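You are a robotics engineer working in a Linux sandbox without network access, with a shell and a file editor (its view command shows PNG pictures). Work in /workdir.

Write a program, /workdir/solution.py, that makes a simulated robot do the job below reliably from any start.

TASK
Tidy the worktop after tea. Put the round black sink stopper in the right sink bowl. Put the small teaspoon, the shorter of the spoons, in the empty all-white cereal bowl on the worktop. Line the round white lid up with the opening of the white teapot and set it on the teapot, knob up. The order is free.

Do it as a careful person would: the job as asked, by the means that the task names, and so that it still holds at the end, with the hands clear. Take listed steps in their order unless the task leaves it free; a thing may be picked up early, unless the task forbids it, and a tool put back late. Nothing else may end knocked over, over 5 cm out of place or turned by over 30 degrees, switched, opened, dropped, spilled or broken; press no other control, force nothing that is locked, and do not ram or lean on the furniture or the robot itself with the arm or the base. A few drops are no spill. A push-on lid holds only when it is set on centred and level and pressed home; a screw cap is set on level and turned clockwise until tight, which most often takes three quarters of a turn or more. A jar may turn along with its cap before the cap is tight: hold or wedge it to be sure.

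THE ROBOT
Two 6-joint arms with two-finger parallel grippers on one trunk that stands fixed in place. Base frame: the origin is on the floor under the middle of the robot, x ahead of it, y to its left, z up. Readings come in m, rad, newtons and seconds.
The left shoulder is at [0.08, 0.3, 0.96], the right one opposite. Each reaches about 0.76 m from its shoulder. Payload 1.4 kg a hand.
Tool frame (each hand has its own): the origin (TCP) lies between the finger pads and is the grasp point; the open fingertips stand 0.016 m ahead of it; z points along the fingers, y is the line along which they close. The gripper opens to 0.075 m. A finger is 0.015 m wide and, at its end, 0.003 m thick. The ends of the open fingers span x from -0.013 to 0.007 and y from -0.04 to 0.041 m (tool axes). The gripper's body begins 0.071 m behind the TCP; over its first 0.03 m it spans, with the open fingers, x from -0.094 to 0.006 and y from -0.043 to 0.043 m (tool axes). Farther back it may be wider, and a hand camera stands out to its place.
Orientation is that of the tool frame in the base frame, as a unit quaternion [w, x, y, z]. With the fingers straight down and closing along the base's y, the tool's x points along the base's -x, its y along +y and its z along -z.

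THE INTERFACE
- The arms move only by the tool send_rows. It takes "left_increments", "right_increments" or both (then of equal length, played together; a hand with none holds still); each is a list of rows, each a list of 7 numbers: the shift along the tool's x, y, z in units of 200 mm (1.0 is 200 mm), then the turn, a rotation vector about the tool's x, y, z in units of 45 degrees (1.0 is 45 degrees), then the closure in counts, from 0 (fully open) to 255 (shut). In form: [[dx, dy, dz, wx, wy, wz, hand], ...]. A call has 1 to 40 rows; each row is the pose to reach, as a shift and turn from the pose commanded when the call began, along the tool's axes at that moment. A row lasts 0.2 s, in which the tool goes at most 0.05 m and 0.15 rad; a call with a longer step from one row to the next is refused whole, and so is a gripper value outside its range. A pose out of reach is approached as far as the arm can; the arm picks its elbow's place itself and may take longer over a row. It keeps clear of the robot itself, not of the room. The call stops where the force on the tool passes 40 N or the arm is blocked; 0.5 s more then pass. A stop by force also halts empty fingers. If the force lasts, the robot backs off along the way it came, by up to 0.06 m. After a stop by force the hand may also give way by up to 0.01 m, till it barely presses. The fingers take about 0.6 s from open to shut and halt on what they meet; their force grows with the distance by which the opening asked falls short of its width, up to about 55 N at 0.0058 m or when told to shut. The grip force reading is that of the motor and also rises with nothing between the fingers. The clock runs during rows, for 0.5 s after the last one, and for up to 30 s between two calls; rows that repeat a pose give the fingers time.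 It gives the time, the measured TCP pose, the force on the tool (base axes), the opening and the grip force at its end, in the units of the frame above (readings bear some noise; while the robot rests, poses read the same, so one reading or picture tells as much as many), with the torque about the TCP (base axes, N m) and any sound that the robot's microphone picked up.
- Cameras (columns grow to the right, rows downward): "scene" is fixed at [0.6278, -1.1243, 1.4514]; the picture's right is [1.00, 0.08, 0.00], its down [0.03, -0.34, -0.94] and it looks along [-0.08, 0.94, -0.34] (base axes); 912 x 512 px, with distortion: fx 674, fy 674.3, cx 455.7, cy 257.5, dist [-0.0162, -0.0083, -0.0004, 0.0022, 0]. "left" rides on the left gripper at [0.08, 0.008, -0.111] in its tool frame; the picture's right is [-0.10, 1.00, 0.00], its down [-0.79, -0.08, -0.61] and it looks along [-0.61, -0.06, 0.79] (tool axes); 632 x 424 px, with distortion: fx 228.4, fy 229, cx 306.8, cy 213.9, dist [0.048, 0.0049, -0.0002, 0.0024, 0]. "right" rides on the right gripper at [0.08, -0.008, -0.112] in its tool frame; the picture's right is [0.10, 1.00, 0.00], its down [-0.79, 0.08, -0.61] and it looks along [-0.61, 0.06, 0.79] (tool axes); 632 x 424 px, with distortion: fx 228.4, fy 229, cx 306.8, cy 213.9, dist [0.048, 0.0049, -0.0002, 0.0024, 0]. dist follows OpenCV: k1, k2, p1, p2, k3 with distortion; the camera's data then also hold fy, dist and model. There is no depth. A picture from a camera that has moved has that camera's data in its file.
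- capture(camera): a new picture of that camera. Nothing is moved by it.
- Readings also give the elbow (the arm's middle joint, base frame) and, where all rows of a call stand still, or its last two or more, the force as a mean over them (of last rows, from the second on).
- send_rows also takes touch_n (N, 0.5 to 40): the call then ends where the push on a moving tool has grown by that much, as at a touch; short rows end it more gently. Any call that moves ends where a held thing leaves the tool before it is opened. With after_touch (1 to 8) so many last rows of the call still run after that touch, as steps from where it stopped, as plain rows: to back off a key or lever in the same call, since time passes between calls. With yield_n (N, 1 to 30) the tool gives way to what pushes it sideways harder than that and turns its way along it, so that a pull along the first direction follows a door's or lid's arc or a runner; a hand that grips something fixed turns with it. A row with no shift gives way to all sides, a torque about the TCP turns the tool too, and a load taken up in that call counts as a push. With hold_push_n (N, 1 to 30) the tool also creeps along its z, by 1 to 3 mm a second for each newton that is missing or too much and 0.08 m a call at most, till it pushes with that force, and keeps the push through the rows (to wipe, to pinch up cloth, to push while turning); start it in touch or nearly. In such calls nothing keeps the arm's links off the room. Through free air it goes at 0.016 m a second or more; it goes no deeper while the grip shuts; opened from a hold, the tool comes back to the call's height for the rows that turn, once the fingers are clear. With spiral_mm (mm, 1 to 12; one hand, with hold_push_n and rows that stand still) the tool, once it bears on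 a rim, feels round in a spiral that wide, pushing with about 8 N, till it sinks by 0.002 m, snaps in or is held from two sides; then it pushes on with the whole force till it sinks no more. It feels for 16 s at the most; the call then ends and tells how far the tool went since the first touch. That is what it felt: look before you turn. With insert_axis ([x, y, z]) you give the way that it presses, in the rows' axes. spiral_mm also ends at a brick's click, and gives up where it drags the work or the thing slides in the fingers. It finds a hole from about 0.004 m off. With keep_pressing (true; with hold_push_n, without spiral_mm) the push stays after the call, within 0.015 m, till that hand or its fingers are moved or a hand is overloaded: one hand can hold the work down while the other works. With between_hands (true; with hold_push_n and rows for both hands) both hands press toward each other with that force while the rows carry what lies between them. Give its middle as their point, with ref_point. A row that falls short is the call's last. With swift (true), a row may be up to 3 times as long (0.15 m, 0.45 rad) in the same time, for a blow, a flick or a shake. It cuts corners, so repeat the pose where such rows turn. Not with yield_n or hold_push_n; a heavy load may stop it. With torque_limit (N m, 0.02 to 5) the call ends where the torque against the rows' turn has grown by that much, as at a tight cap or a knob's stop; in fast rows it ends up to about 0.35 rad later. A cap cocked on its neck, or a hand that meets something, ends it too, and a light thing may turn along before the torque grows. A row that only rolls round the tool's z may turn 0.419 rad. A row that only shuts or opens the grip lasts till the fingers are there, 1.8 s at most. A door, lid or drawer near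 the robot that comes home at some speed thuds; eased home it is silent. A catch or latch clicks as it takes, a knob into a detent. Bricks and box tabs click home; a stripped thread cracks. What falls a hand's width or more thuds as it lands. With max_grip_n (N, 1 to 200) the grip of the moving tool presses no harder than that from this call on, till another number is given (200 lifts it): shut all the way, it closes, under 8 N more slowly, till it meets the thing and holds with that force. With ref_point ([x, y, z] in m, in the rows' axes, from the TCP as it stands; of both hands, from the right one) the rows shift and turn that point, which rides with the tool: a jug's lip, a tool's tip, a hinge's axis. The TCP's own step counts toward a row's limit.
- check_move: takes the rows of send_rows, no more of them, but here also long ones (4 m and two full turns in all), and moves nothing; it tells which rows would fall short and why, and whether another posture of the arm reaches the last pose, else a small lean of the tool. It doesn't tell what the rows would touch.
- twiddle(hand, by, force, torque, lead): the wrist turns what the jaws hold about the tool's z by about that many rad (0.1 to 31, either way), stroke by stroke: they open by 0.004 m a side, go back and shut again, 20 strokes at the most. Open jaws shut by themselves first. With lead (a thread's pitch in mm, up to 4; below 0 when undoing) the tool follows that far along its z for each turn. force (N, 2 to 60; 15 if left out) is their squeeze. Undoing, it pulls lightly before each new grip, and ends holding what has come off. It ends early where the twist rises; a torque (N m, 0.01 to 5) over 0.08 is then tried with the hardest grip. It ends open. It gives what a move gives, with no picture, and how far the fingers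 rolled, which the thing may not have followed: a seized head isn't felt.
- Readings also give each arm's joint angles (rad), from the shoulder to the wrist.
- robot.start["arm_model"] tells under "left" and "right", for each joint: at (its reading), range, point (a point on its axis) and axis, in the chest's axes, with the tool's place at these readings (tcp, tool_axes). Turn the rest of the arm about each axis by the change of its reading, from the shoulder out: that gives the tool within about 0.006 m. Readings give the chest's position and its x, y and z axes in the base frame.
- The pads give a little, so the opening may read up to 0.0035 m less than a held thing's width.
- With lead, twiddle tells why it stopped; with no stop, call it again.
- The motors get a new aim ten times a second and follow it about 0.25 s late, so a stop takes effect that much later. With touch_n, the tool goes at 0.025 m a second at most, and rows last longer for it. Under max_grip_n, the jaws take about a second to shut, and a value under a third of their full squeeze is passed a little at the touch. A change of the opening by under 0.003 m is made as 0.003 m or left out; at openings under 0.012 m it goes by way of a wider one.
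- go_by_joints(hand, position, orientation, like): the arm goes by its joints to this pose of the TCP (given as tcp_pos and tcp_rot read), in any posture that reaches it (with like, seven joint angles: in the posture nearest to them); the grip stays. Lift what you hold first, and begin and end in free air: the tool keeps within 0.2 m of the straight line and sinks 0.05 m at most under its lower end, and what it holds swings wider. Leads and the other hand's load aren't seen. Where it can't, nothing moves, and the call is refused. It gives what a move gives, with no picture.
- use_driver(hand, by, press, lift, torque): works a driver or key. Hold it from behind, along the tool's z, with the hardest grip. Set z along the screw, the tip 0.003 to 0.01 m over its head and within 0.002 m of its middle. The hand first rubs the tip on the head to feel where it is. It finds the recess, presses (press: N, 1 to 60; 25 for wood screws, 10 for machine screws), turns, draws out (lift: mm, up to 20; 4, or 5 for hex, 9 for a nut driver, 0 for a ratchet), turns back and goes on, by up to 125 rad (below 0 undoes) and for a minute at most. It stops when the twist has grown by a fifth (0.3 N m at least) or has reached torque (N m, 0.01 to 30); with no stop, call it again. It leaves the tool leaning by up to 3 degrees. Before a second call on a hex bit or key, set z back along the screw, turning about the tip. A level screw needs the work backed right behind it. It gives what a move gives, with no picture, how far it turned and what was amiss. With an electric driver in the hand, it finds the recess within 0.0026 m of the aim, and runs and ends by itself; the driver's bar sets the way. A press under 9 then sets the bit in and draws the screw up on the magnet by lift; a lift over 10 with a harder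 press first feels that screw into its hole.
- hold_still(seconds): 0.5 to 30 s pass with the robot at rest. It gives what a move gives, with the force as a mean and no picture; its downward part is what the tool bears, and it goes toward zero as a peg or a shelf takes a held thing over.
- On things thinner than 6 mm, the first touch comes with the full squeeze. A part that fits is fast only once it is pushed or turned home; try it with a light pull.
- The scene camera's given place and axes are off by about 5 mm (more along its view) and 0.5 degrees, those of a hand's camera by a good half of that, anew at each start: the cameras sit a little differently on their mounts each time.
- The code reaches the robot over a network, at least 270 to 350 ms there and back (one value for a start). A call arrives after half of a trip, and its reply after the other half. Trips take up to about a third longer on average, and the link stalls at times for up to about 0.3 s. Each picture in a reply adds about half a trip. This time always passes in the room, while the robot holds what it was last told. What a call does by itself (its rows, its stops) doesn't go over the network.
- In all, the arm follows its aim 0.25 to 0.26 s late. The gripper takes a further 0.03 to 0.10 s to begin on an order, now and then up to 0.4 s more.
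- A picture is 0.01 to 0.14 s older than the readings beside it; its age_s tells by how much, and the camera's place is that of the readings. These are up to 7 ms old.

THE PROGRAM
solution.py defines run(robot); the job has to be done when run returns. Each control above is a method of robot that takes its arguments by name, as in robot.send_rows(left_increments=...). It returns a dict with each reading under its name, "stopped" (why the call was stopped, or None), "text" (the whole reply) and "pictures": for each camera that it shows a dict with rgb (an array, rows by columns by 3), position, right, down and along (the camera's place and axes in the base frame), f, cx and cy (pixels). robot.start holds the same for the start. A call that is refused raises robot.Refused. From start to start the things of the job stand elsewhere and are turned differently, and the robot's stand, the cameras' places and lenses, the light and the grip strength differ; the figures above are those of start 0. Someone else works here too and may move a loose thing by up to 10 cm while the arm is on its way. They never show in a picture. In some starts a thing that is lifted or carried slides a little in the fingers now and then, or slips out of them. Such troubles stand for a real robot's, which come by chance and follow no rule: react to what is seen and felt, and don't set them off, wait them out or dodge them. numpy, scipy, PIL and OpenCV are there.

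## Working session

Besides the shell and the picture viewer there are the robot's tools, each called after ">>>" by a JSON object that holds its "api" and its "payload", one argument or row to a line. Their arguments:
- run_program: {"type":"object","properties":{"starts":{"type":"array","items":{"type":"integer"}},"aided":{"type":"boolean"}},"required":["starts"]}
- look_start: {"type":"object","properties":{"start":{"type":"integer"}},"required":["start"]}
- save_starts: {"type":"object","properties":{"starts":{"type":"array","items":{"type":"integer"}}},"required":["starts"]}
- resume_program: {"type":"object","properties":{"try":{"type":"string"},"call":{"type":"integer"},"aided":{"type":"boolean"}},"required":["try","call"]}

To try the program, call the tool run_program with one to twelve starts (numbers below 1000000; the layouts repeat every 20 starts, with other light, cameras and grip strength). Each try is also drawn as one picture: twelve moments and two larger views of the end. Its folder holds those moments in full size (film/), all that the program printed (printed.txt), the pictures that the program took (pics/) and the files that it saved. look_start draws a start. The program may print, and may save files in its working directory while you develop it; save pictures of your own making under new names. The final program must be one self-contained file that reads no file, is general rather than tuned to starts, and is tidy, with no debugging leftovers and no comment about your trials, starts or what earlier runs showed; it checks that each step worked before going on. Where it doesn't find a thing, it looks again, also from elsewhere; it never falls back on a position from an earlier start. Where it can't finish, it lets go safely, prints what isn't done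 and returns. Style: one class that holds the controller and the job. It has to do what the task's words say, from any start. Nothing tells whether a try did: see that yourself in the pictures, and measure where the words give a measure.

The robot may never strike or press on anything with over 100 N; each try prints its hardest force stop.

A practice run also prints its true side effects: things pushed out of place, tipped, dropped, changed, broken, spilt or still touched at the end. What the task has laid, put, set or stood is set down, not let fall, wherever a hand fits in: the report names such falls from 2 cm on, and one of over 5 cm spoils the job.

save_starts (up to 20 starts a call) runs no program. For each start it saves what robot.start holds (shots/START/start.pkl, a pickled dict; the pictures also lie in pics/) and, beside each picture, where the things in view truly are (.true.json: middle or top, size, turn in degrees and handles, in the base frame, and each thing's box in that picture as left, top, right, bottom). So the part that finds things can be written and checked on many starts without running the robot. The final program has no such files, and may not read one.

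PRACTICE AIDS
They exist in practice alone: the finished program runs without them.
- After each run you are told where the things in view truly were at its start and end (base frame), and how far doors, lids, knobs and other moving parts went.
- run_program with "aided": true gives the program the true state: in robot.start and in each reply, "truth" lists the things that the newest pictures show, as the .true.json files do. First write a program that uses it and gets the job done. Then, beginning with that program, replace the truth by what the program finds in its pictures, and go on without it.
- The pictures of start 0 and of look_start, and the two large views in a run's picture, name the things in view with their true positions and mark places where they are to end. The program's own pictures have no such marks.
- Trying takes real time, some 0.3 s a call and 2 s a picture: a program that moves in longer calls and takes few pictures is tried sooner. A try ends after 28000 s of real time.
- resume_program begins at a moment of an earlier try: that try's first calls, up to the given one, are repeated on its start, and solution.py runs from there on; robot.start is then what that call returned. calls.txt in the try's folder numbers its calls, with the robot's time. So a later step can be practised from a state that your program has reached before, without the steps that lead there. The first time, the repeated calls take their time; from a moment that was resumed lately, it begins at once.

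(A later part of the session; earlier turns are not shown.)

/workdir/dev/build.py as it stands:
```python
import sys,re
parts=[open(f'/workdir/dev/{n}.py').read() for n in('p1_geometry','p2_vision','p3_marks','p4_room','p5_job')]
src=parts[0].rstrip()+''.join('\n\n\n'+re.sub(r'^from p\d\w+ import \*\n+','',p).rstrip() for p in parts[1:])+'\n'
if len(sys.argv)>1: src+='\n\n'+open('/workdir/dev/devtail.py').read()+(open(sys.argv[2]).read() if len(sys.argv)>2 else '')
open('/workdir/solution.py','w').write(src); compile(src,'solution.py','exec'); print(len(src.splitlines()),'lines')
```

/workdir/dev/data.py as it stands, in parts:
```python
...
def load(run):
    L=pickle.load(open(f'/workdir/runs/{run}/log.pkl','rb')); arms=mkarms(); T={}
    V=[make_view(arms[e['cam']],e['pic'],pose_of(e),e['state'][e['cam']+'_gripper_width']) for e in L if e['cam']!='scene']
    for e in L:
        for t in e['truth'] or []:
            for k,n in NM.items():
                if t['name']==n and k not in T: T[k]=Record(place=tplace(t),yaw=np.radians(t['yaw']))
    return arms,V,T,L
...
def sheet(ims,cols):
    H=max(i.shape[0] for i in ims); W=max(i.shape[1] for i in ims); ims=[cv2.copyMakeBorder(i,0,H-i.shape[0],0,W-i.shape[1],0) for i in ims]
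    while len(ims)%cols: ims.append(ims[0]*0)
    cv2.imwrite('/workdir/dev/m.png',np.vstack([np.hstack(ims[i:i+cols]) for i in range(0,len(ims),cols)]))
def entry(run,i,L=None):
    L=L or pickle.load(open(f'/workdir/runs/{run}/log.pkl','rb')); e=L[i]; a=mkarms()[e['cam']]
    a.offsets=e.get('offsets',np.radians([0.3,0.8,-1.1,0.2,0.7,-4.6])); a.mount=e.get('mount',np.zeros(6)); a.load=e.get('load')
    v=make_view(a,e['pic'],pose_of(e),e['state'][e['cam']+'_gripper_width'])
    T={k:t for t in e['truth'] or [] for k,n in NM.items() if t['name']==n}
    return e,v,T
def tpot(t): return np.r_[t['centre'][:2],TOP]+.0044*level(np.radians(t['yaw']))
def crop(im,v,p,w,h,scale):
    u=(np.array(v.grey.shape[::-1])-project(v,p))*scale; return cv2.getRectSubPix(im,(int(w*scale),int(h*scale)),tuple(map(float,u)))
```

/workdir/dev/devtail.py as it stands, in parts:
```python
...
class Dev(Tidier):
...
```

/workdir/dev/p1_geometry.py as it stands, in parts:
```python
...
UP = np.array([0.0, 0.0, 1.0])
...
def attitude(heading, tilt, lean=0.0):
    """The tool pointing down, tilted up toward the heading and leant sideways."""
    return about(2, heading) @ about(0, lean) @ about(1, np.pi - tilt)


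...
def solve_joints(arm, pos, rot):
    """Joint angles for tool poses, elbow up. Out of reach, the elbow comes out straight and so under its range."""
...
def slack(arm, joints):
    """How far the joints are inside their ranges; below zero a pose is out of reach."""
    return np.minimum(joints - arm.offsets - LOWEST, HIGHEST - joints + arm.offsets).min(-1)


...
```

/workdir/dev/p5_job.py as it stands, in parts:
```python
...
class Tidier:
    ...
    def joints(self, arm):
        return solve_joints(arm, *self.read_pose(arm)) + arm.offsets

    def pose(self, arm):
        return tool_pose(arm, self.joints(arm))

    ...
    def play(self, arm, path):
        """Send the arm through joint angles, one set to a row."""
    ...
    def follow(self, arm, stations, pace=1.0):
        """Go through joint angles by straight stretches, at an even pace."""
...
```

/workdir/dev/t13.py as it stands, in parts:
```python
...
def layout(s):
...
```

```bash
cd /workdir/dev; cat > t19.py <<'E'
import pickle
from p5_job import *
np.set_printoptions(suppress=True,precision=3,linewidth=200)
C=pickle.load(open('/workdir/runs/013_start3/calls.pkl','rb'))
print(C[3][2])
a=Record(name='right',base=np.array([.06,-.3,.96]),offsets=np.zeros(6))
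def J(o):
    w,x,y,z=o['right_tcp_rot']; return solve_joints(a,np.array(o['right_tcp_pos']),Rotation.from_quat([x,y,z,w]).as_matrix())
i=1
for pos,rot in((np.array([.45,-.2,1.1]),attitude(.3,.6)),(np.array([.72,-.05,1.16]),attitude(.5,1.43))):
    aim=solve_joints(a,pos,rot); print('goal',aim,slack(a,aim))
    while C[i+1][0]=='send_rows': i+=1
    q=J(C[i+4][2]); q0=q; a0=aim; i+=5
    print('lag',((aim-q)*1e3).round().astype(int))
    for d in [-.004*UP]*5+[np.array([.002,0,0])]*3:
        pos=pos+d; new=solve_joints(a,pos,rot)+np.clip(aim-q,-.04,.04); q2=J(C[i+4][2]); i+=5
        r=np.delete(C[i-1][2]['right_joint angles'],2)
        print('cmd',((new-aim)*1e3).round().astype(int),'moved',((q2-q)*1e3).round().astype(int),'lag',((new-q2)*1e3).round().astype(int),r); aim=new;q=q2
E
python t19.py
```

```text
{'stopped': None, 'clock': 7.2, 'left_tcp_pos': [0.3062, 0.3008, 1.0331], 'left_tcp_rot': [0.002, -0.002, 1.0, -0.003], 'left_contact_force': [-0.7, 0.5, -1.0], 'left_mean force': [-0.11, 0.05, -0.13], 'left_wrist_torque': [0.03, -0.01, 0.0], 'left_gripper_width': 0.075, 'left_grasp_force': 0.0, 'left_joint angles': [-0.007, 0.084, 0.0, 1.525, 1.529, 1.566, -0.003], 'left_elbow': [0.102, 0.3001, 1.2229], 'right_tcp_pos': [0.4471, -0.2016, 1.1006], 'right_tcp_rot': [0.29, -0.139, 0.946, 0.043], 'right_contact_force': [-2.7, -0.1, -1.2], 'right_mean force': [-1.59, -0.55, -1.01], 'right_wrist_torque': [-0.05, 0.06, -0.05], 'right_gripper_width': 0.075, 'right_grasp_force': 0.1, 'right_joint angles': [0.241, 0.197, 0.0, 1.182, 1.166, 1.541, -0.042], 'right_elbow': [0.13, -0.283, 1.2189], 'chest position': [0.0001, -0.0, 0.9601], 'chest axes': [[1.0, 0.0, 0.0], [0.0, 1.0, 0.0], [0.0, 0.0, 1.0]], 'truth': [{'name': 'sink stopper', 'centre': [0.367, 0.234, 0.918], 'size':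 [0.089, 0.089, 0.017], 'yaw': 175.0, 'tilt': 0, 'foot_top_z': [0.91, 0.927]}, {'name': 'teaspoon', 'centre': [0.428, -0.215, 0.917], 'size': [0.14, 0.029, 0.014], 'yaw': -113.0, 'tilt': 0, 'foot_top_z': [0.91, 0.924], 'handles': [[0.435, -0.197, 0.917]]}, {'name': 'cereal bowl', 'centre': [0.586, -0.308, 0.944], 'size': [0.15, 0.148, 0.068], 'yaw': -143.0, 'tilt': 0, 'foot_top_z': [0.91, 0.978]}, {'name': 'teapot lid', 'centre': [0.408, 0.067, 0.93], 'size': [0.086, 0.086, 0.04], 'yaw': -133.0, 'tilt': 0, 'foot_top_z': [0.91, 0.95], 'handles': [[0.408, 0.067, 0.946]]}, {'name': 'teapot', 'centre': [0.709, -0.071, 0.969], 'size': [0.253, 0.14, 0.119], 'yaw': -2.0, 'tilt': 0, 'foot_top_z': [0.91, 1.029], 'handles': [[0.83, -0.074, 0.978]]}, {'name': 'dishwasher power button', 'centre': [0.349, -0.213, 0.771], 'handles': [[0.347, -0.213, 0.771]], 'moves': 'slides', 'axis': [1.0, 0.0, 0.0], 'now': -0.0, 'shut_open': [0.0, 0.002]}, {'name': 'dishwasher program dial', 'centre': [0.34, -0.271, 0.777], 'handles': [[0.337, -0.271, 0.777]], 'moves': 'turns', 'axis': [1.0, 0.0, 0.0], 'pivot': [0.351, -0.271, 0.777], 'now': 0.0, 'shut_open': [0.0, 240.0]}, {'name': 'dirty mug', 'centre': [0.48, -0.568, 0.957], 'size': [0.116, 0.078, 0.095], 'yaw': -90.0, 'tilt': 0, 'foot_top_z': [0.91, 1.005], 'handles': [[0.48, -0.622, 0.965]]}, {'name': 'disposer button', 'centre': [0.83, -0.125, 0.923], 'handles': [[0.83, -0.125, 0.928]], 'moves': 'slides', 'axis': [0.0, 0.0, -1.0], 'now': -0.0, 'shut_open': [0.0, 0.006]}, {'name': 'dirty fork', 'centre': [0.622, -0.54, 0.921], 'size': [0.195, 0.025, 0.022], 'yaw': -86.0, 'tilt': 0, 'foot_top_z': [0.91, 0.932], 'handles': [[0.62, -0.513, 0.917]]}]}
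goal [ 0.243  0.206  1.177  1.16   1.539 -0.047] 0.31993565711540795
lag [ 1  7 -4 -8 -3 -6]
cmd [  1  -1  23 -27  -3  -6] moved [ -2   3   4 -22  -7 -11] lag [  4   3  16 -13   0  -1] [ 0.241  0.202  1.183  1.147  1.538 -0.051]
cmd [  3 -11  45 -24   3   5] moved [  3   1  59 -34   4   3] lag [ 4 -9  2 -3 -1  1] [ 0.243  0.202  1.244  1.11   1.538 -0.051]
cmd [  0 -19  11  -8   0   2] moved [ -1 -19  12 -11  -3  -1] lag [ 4 -9  0  0  2  3] [ 0.243  0.183  1.257  1.101  1.539 -0.049]
cmd [  1  -6  23 -15   3   3] moved [  3  -7  23 -11   4   3] lag [ 2 -7  1 -4  1  3] [ 0.246  0.178  1.278  1.091  1.541 -0.047]
cmd [ -3  -4  24 -22  -1   0] moved [ -1  -2  20 -18  -1  -1] lag [  1 -10   5  -8   1   5] [ 0.244  0.175  1.297  1.073  1.541 -0.049]
cmd [-3  5 -6 -2 -1  0] moved [-3 -1  1 -7 -2  0] lag [ 1 -4 -3 -3  2  5] [ 0.243  0.175  1.299  1.065  1.538 -0.047]
cmd [ -1  14 -17   7   1  -1] moved [ 2  2 -3  1  3  1] lag [ -2   8 -16   2   0   3] [ 0.244  0.176  1.299  1.065  1.539 -0.047]
cmd [ -5  20 -23   7  -3  -3] moved [ -3  24 -40  10  -1  -1] lag [-4  4  1 -1 -2  1] [ 0.241  0.199  1.258  1.073  1.539 -0.049]
goal [ 0.322  1.024  0.24   0.45   1.395 -0.025] -0.30982899213982695
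lag [ -2  32 -69  27  -6   4]
cmd [ -2  38 -40  21  -6   4] moved [  0  -9  54 -33  -4   4] lag [  -3   78 -163   82   -9    4] [ 0.323  0.99   0.351  0.396  1.396 -0.024]
cmd [-1 15  0  6 -3  0] moved [ -2  44 -82  54  -8   0] lag [ -2  49 -81  33  -3   3] [ 0.321  1.038  0.26   0.454  1.389 -0.024]
cmd [  1   7   0 -13   6   0] moved [  1 -26  87 -68   1   0] lag [  -1   82 -169   88    2    3] [ 0.323  1.004  0.367  0.377  1.391 -0.026]
cmd [0 7 0 0 5 0] moved [  1  15 -44  22   7   0] lag [  -2   73 -125   67   -1    3] [ 0.323  1.025  0.311  0.403  1.398 -0.024]
cmd [-1  7  0 -7 -2  0] moved [ -2  35 -59  29   0   2] lag [ -2  44 -65  31  -3   1] [ 0.323  1.04   0.29   0.414  1.398 -0.024]
cmd [ -1   2   0 -11  -3  -2] moved [ -1 -25  53 -33  -1  -1] lag [  -2   71 -118   53   -6    0] [ 0.321  1.037  0.298  0.403  1.396 -0.024]
cmd [-1  2  0  7 -4 -2] moved [ -1  23 -31  14  -8  -2] lag [ -2  50 -87  46  -1   0] [ 0.321  1.056  0.274  0.414  1.389 -0.024]
cmd [-1  2  0 -2  3  0] moved [-1 15  5  9  0  1] lag [ -3  36 -92  35   2   0] [ 0.319  1.086  0.25   0.438  1.388 -0.024]
```

```bash
cd /workdir/dev; cat > x1.py <<'E'

def exp(s):
    a=s.arms[0]; s.follow(a,solve_joints(a,np.array([.29,-.3,1.0]),attitude(0,.1)))
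    I=lambda v:(v*1e3).round().astype(int)
    def nudge(goal,rows):
        a0=a.aim.copy(); q0=s.joints(a); a1=solve_joints(a,*goal)+np.clip(a0-q0,-.04,.04)
        t=np.r_[np.linspace(0,1,rows+1)[1:],1,1]; t=t*t*(3-2*t)
        s.play(a,a0+t[:,None]*(a1-a0)); return f'{I(a1-a0)[:4]}>{I(s.joints(a)-q0)[:4]} lag{I(a1-s.joints(a))} e{((s.pose(a)[0]-goal[0])*1e3).round(1)}'.replace('  ',' ').replace('  ',' ')
    for pos0,rot in((np.array([.45,-.2,1.1]),attitude(.3,.6)),(np.array([.70,-.08,1.13]),attitude(.4,1.43))):
        print(solve_joints(a,pos0,rot))
        for rows in (5,):
            pos=pos0; s.follow(a,solve_joints(a,pos+[-.04,0,.02],rot));s.follow(a,solve_joints(a,pos,rot),.4)
            for k in range(7):
                pos=pos-.004*UP; print('down',nudge((pos,rot),rows))
            for d in ([.003,0,0],[0,0,0],[0,0,0],[-.003,.002,0],[0,0,0],[0,0,0]):
                pos=pos+d; print('side',nudge((pos,rot),rows))
        for k in range(3):
            amp=np.array([.015,.03,.03,.02,.015,.015]); a0=a.aim.copy(); 
            if k==0: a0=solve_joints(a,pos,rot)
            else: a0=a0+solve_joints(a,pos,rot)-s.joints(a)
            w=np.array([1,-1,.9,-.8,.7,-.6,.5,-.4,.3,-.2,.1,0,0,0])
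            s.play(a,a0+w[:,None]*amp*[1,1,-1,1,1,1]); print('dither lag',I(a0-s.joints(a)),((s.pose(a)[0]-pos)*1e3).round(1))
Dev.run=exp
E
python build.py dev x1.py; python - <<'E'
from p5_job import *
a=Record(name='right',base=np.array([.06,-.3,.96]),offsets=np.zeros(6))
for p in ([.70,-.08,1.13],[.66,-.08,1.15],[.70,-.08,1.10]): q=solve_joints(a,np.array(p),attitude(.4,1.43)); print(q.round(2),slack(a,q))
E
python - <<'E'
from t14 import *
for s in range(20):
    T=layout(s); print(s,T['teapot'].place[:2].round(2),end='; ')
E
```

```text
1082 lines
[ 0.31  0.74  0.85  0.11  1.48 -0.01] 0.3045414953972875
[ 0.34  0.55  1.09  0.07  1.51 -0.01] 0.5364469964000118
[ 0.31  0.72  1.02 -0.02  1.48 -0.01] 0.467963218469009
0 [ 0.7  -0.01]; 1 [ 0.65 -0.06]; 2 [ 0.7  -0.09]; 3 [ 0.71 -0.07]; 4 [ 0.7  -0.01]; 5 [ 0.7  -0.01]; 6 [ 0.74 -0.03]; 7 [0.69 0.02]; 8 [ 0.7  -0.01]; 9 [ 0.65 -0.07]; 10 [ 0.73 -0.06]; 11 [ 0.7  -0.06]; 12 [0.65 0.04]; 13 [ 0.7  -0.01]; 14 [0.67 0.01]; 15 [ 0.7  -0.08]; 16 [ 0.64 -0.01]; 17 [ 0.69 -0.04]; 18 [ 0.67 -0.08]; 19 [0.7  0.03]; 
```

>>> {"api": "run_program", "payload": {
  "starts": [1]
}}

```text
start 1: the program ran to its end; ended at 93 s after 37 calls; force stops 0; side effects: none; picture: runs/014_start1/film.png
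truly, at the start (base frame, m): sink stopper middle [0.387, 0.188, 0.918], turned 49.0 degrees; teaspoon middle [0.398, -0.267, 0.917], turned 45.0 degrees; cereal bowl middle [0.583, -0.292, 0.944], turned -44.0 degrees; teapot lid middle [0.417, -0.08, 0.93], turned 56.0 degrees; teapot middle [0.646, -0.06, 0.969], turned 0.0 degrees; dirty mug middle [0.48, -0.568, 0.957], turned -90.0 degrees; dishwasher start button middle [0.349, -0.549, 0.771], slid to -0.0 (shut 0.0, open 0.002); dishwasher program dial middle [0.34, -0.271, 0.777], turned to 0.0 degrees (shut 0.0, open 240.0); dirty mug middle [0.46, -0.718, 0.957], turned -90.0 degrees; dishwasher power button middle [0.349, -0.213, 0.771], slid to -0.0 (shut 0.0, open 0.002)
truly, at the end (base frame, m): sink stopper middle [0.387, 0.188, 0.918], turned 49.0 degrees; teaspoon middle [0.398, -0.267, 0.917], turned 45.0 degrees; cereal bowl middle [0.583, -0.292, 0.944], turned -44.0 degrees; teapot lid middle [0.417, -0.08, 0.93], turned 56.0 degrees; teapot middle [0.646, -0.06, 0.969], turned 0.0 degrees; disposer button middle [0.83, -0.125, 0.923], slid to -0.0 (shut 0.0, open 0.006); soap dish middle [0.862, 0.093, 0.92], turned -90.0 degrees; lid middle [0.985, -0.185, 1.111], turned -78.0 degrees; washing-up liquid middle [0.985, -0.185, 1.014], turned -78.0 degrees; soap pump collar middle [0.876, 0.219, 0.959], turned to 0.0 degrees (shut 0.0, open 70.0); soap pump middle [0.87, 0.235, 0.991], slid to -0.0 (shut 0.0, open 0.014); dish rack middle [0.87, -0.46, 0.973], turned -90.0 degrees
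truly, parts that move: dishwasher start button slides from 0 (shut) to 2 (open) mm: -0 at the start, -0 to -0 on the way, -0 at the end; dishwasher program dial turns from 0 (shut) to 240 (open) degrees: 0 at the start, 0 to 0 on the way, 0 at the end; dishwasher power button slides from 0 (shut) to 2 (open) mm: -0 at the start, -0 to -0 on the way, -0 at the end; disposer button slides from 0 (shut) to 6 (open) mm: -0 at the start, -0 to -0 on the way, -0 at the end; soap pump slides from 0 (shut) to 14 (open) mm: -0 at the start, -0 to -0 on the way, -0 at the end; soap pump collar turns from 0 (shut) to 70 (open) degrees: 0 at the start, 0 to 0 on the way, 0 at the end
[ 0.243  0.206  1.177  1.16   1.539 -0.047]
down [ 0 -9 30 -30]>[ 0 0 12 -22] lag[ -1 -10 21 -18 -6 -5] e[1.6 0.2 1.9]
down [ -1 -16 44 -27]>[ 0 -19 66 -45] lag[-2 -7 -1 0 -3 -1] e[ 0.7 0.8 -4.2]
down [-1 -3 3 0]>[-2 1 -2 4] lag[ -1 -11 5 -4 0 1] e[ 0.5 0.2 -0.2]
down [ 1 -11 30 -22]>[ -1 -10 29 -19] lag[ 0 -12 7 -7 3 4] e[-0.4 -0.3 -0.1]
down [ 2 -7 25 -21]>[ 1 -8 25 -20] lag[ 1 -11 7 -9 2 1] e[-0.4 -0.4 0.3]
down [ 1 -4 24 -19]>[ 0 -2 21 -18] lag[ 2 -14 9 -10 1 -2] e[ 0.3 -0.2 -0.5]
down [ 1 -8 25 -19]>[ 3 -9 27 -22] lag[ 0 -13 7 -7 -1 -5] e[0.1 0.7 0. ]
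side [ -4 13 -16 5]>[-2 2 -3 1] lag[-2 -1 -5 -3 -6 -2] e[-2. -0.6 0.5]
side [ -2 11 -12 5]>[ -2 3 -11 -1] lag[-3 7 -7 3 -4 0] e[0. 0.2 3.1]
side [ 0 8 -2 6]>[ 0 4 -3 5] lag[-3 11 -7 4 -5 2] e[-0.1 -0. 1.8]
side [ 7 -6 12 -1]>[ 5 3 -3 8] lag[ 0 2 8 -5 -2 2] e[ 1.4 -0.3 0.9]
side [ 3 -9 15 -9]>[ 0 -3 20 -11] lag[ 2 -4 3 -2 2 2] e[ 0.6 -0.3 -3.8]
side [ 2 -6 -5 3]>[ 2 0 -2 1] lag[ 3 -11 0 -1 4 2] e[ 0.4 0.3 -3.5]
dither lag [-1 -2 -4 -1 -2  2] [-0.6 -0.  -2.2]
dither lag [ 1  0 -2 -2  2 -1] [-0.1 -0.1  1.2]
dither lag [-1  3 -7  4  0 -3] [0.1 0.5 0. ]
[ 0.31   0.744  0.855  0.113  1.482 -0.013]
down [ -2 9 12 -12]>[ 0 6 11 -8] lag[ -4 17 -11 4 -8 1] e[-0.8 0.3 1.6]
down [ -2 -2 25 -23]>[ -3 2 11 -17] lag[-3 13 3 -2 -3 1] e[0.5 0.2 3.3]
down [ 1 -8 38 -25]>[ 0 5 38 -24] lag[-2 1 3 -3 3 2] e[ 1.6 0.6 -8.4]
down [ 1 -16 22 -20]>[ 0 0 18 -14] lag[ -1 -14 7 -9 0 0] e[ 2.2 -0.1 -9.8]
down [ 1 -18 24 -23]>[ 1 -14 20 -17] lag[ -1 -19 11 -15 0 -1] e[ 0.4 0.1 -2.3]
down [ 0 -7 25 -24]>[ -1 -7 24 -27] lag[ -1 -19 12 -12 2 -1] e[0.3 0. 1. ]
down [ 1 -2 20 -14]>[ 0 -6 31 -25] lag[ 0 -15 1 -2 3 -2] e[-0.4 -0.2 -0.1]
side [ -1 20 -38 21]>[ -1 -1 -31 19] lag[ 0 6 -5 1 2 -2] e[-3. -1. 11.]
side [ 0 21 -6 2]>[ 1 9 -2 2] lag[ -1 17 -10 2 -1 -3] e[-1.8 -0.4 5.7]
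side [-1 12 -5 1]>[ 0 15 -7 4] lag[-2 14 -7 -2 -1 -3] e[ 0.2 0.4 -1.4]
side [ 5 -15 24 -12]>[ 2 0 14 -11] lag[ 1 -1 3 -3 0 -3] e[ 2.9 -0.4 -6.1]
side [ 2 -16 10 -2]>[ 1 -2 4 1] lag[ 2 -16 8 -6 6 -2] e[ 2. 0.5 -7.2]
side [ 2 -14 6 -2]>[ 2 -6 -2 2] lag[ 1 -23 15 -10 2 -3] e[ 1.2 0.2 -2.6]
dither lag [-1 -6 -6  2 -2 -2] [ 0.5  0.5 -5.8]
dither lag [ -2 -10  14  -9  -2   0] [0.6 0.8 4.1]
dither lag [-1  3 -5  1 -2  1] [-1.9 -1.2  1.6]
[37 93s] end cpu 0 pics 0
```

```bash
cd /workdir
cd dev; python - <<'E'
from data import *
for run in('012_start3','006_start0'):
    L=pickle.load(open(f'/workdir/runs/{run}/log.pkl','rb'))
    for i,e in enumerate(L):
        t=[t for t in e['truth'] or [] if t['name']=='teapot lid']
        if t and t[0]['centre'][2]>1 and e['cam']!='scene': print(run,i,e['cam'],e.get('tag'),t[0]['centre'],t[0]['tilt'],np.round(e['pic']['position'],3),e['state'][e['cam']+'_gripper_width'])
E
```

```text
012_start3 15 right fit_lid/aim_at/find/look/look [0.59, -0.094, 1.098] 46 [ 0.466 -0.151  1.118] 0.0185
012_start3 16 right fit_lid [0.713, -0.07, 1.066] 1 [ 0.624 -0.161  1.022] 0.0185
012_start3 17 right fit_lid [0.716, -0.07, 1.039] 0 [ 0.627 -0.16   0.993] 0.0185
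012_start3 18 right fit_lid [0.715, -0.069, 1.039] 0 [ 0.624 -0.161  1.035] 0.075
006_start0 10 right near [0.635, -0.038, 1.09] 1 [ 0.523 -0.092  1.057] 0.0184
006_start0 12 right hover [0.7, -0.008, 1.058] 0 [ 0.588 -0.062  1.024] 0.0184
006_start0 14 right hover2 [0.699, -0.008, 1.057] 0 [ 0.588 -0.064  1.024] 0.0184
006_start0 16 right down [0.701, -0.007, 1.039] 0 [ 0.59  -0.062  1.005] 0.0184
006_start0 18 right open [0.702, -0.007, 1.039] 0 [ 0.591 -0.062  1.003] 0.0404
006_start0 20 right hover [0.7, -0.008, 1.051] 1 [ 0.587 -0.062  1.016] 0.0184
006_start0 22 right hover2 [0.7, -0.007, 1.05] 0 [ 0.588 -0.06   1.014] 0.0184
006_start0 24 right down [0.701, -0.008, 1.043] 0 [ 0.588 -0.06   1.006] 0.0184
006_start0 26 right open [0.701, -0.008, 1.039] 0 [ 0.589 -0.06   1.004] 0.0404
006_start0 28 right hover [0.699, -0.007, 1.061] 1 [ 0.588 -0.062  1.019] 0.0184
006_start0 30 right hover2 [0.701, -0.007, 1.061] 0 [ 0.589 -0.059  1.017] 0.0184
006_start0 32 right down [0.705, -0.006, 1.046] 1 [ 0.593 -0.057  1.001] 0.0184
006_start0 34 right open [0.701, -0.009, 1.04] 6 [ 0.593 -0.057  1.001] 0.0404
006_start0 36 right hover [0.701, -0.007, 1.063] 1 [ 0.588 -0.061  1.02 ] 0.0184
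006_start0 38 right hover2 [0.705, -0.009, 1.065] 0 [ 0.594 -0.065  1.02 ] 0.0184
006_start0 40 right down [0.711, -0.007, 1.046] 2 [ 0.6   -0.063  0.997] 0.0184
006_start0 42 right open [0.702, -0.009, 1.04] 6 [ 0.6   -0.063  0.997] 0.0396
006_start0 44 right hover [0.701, -0.008, 1.061] 4 [ 0.588 -0.062  1.019] 0.0184
006_start0 46 right hover2 [0.696, -0.01, 1.057] 3 [ 0.584 -0.064  1.017] 0.0184
006_start0 48 right down [0.695, -0.01, 1.046] 4 [ 0.582 -0.064  1.004] 0.0184
006_start0 50 right open [0.697, -0.011, 1.039] 0 [ 0.582 -0.063  1.004] 0.0402
006_start0 52 right hover [0.701, -0.007, 1.055] 1 [ 0.587 -0.061  1.024] 0.0184
006_start0 54 right hover2 [0.699, -0.014, 1.044] 1 [ 0.587 -0.072  1.016] 0.0184
006_start0 56 right down [0.699, -0.019, 1.046] 0 [ 0.586 -0.076  1.015] 0.0184
006_start0 58 right open [0.7, -0.013, 1.04] 8 [ 0.589 -0.075  1.018] 0.0404
```

```bash
cd /workdir/dev; python - <<'E'
from data import *
ims=[]
for run,i in(('012_start3',15),('012_start3',18),('006_start0',10),('006_start0',34),('006_start0',58),('006_start0',50)):
    e,v,T=entry(run,i); im=cv2.resize(e['pic']['rgb'][...,::-1],None,fx=2,fy=2,interpolation=cv2.INTER_CUBIC)[::-1,::-1].copy()
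    ims.append(crop(im,v,tpot(T['teapot'])+.125*UP,250,170,2))
sheet(ims,3)
E
```

```text
(no output)
```

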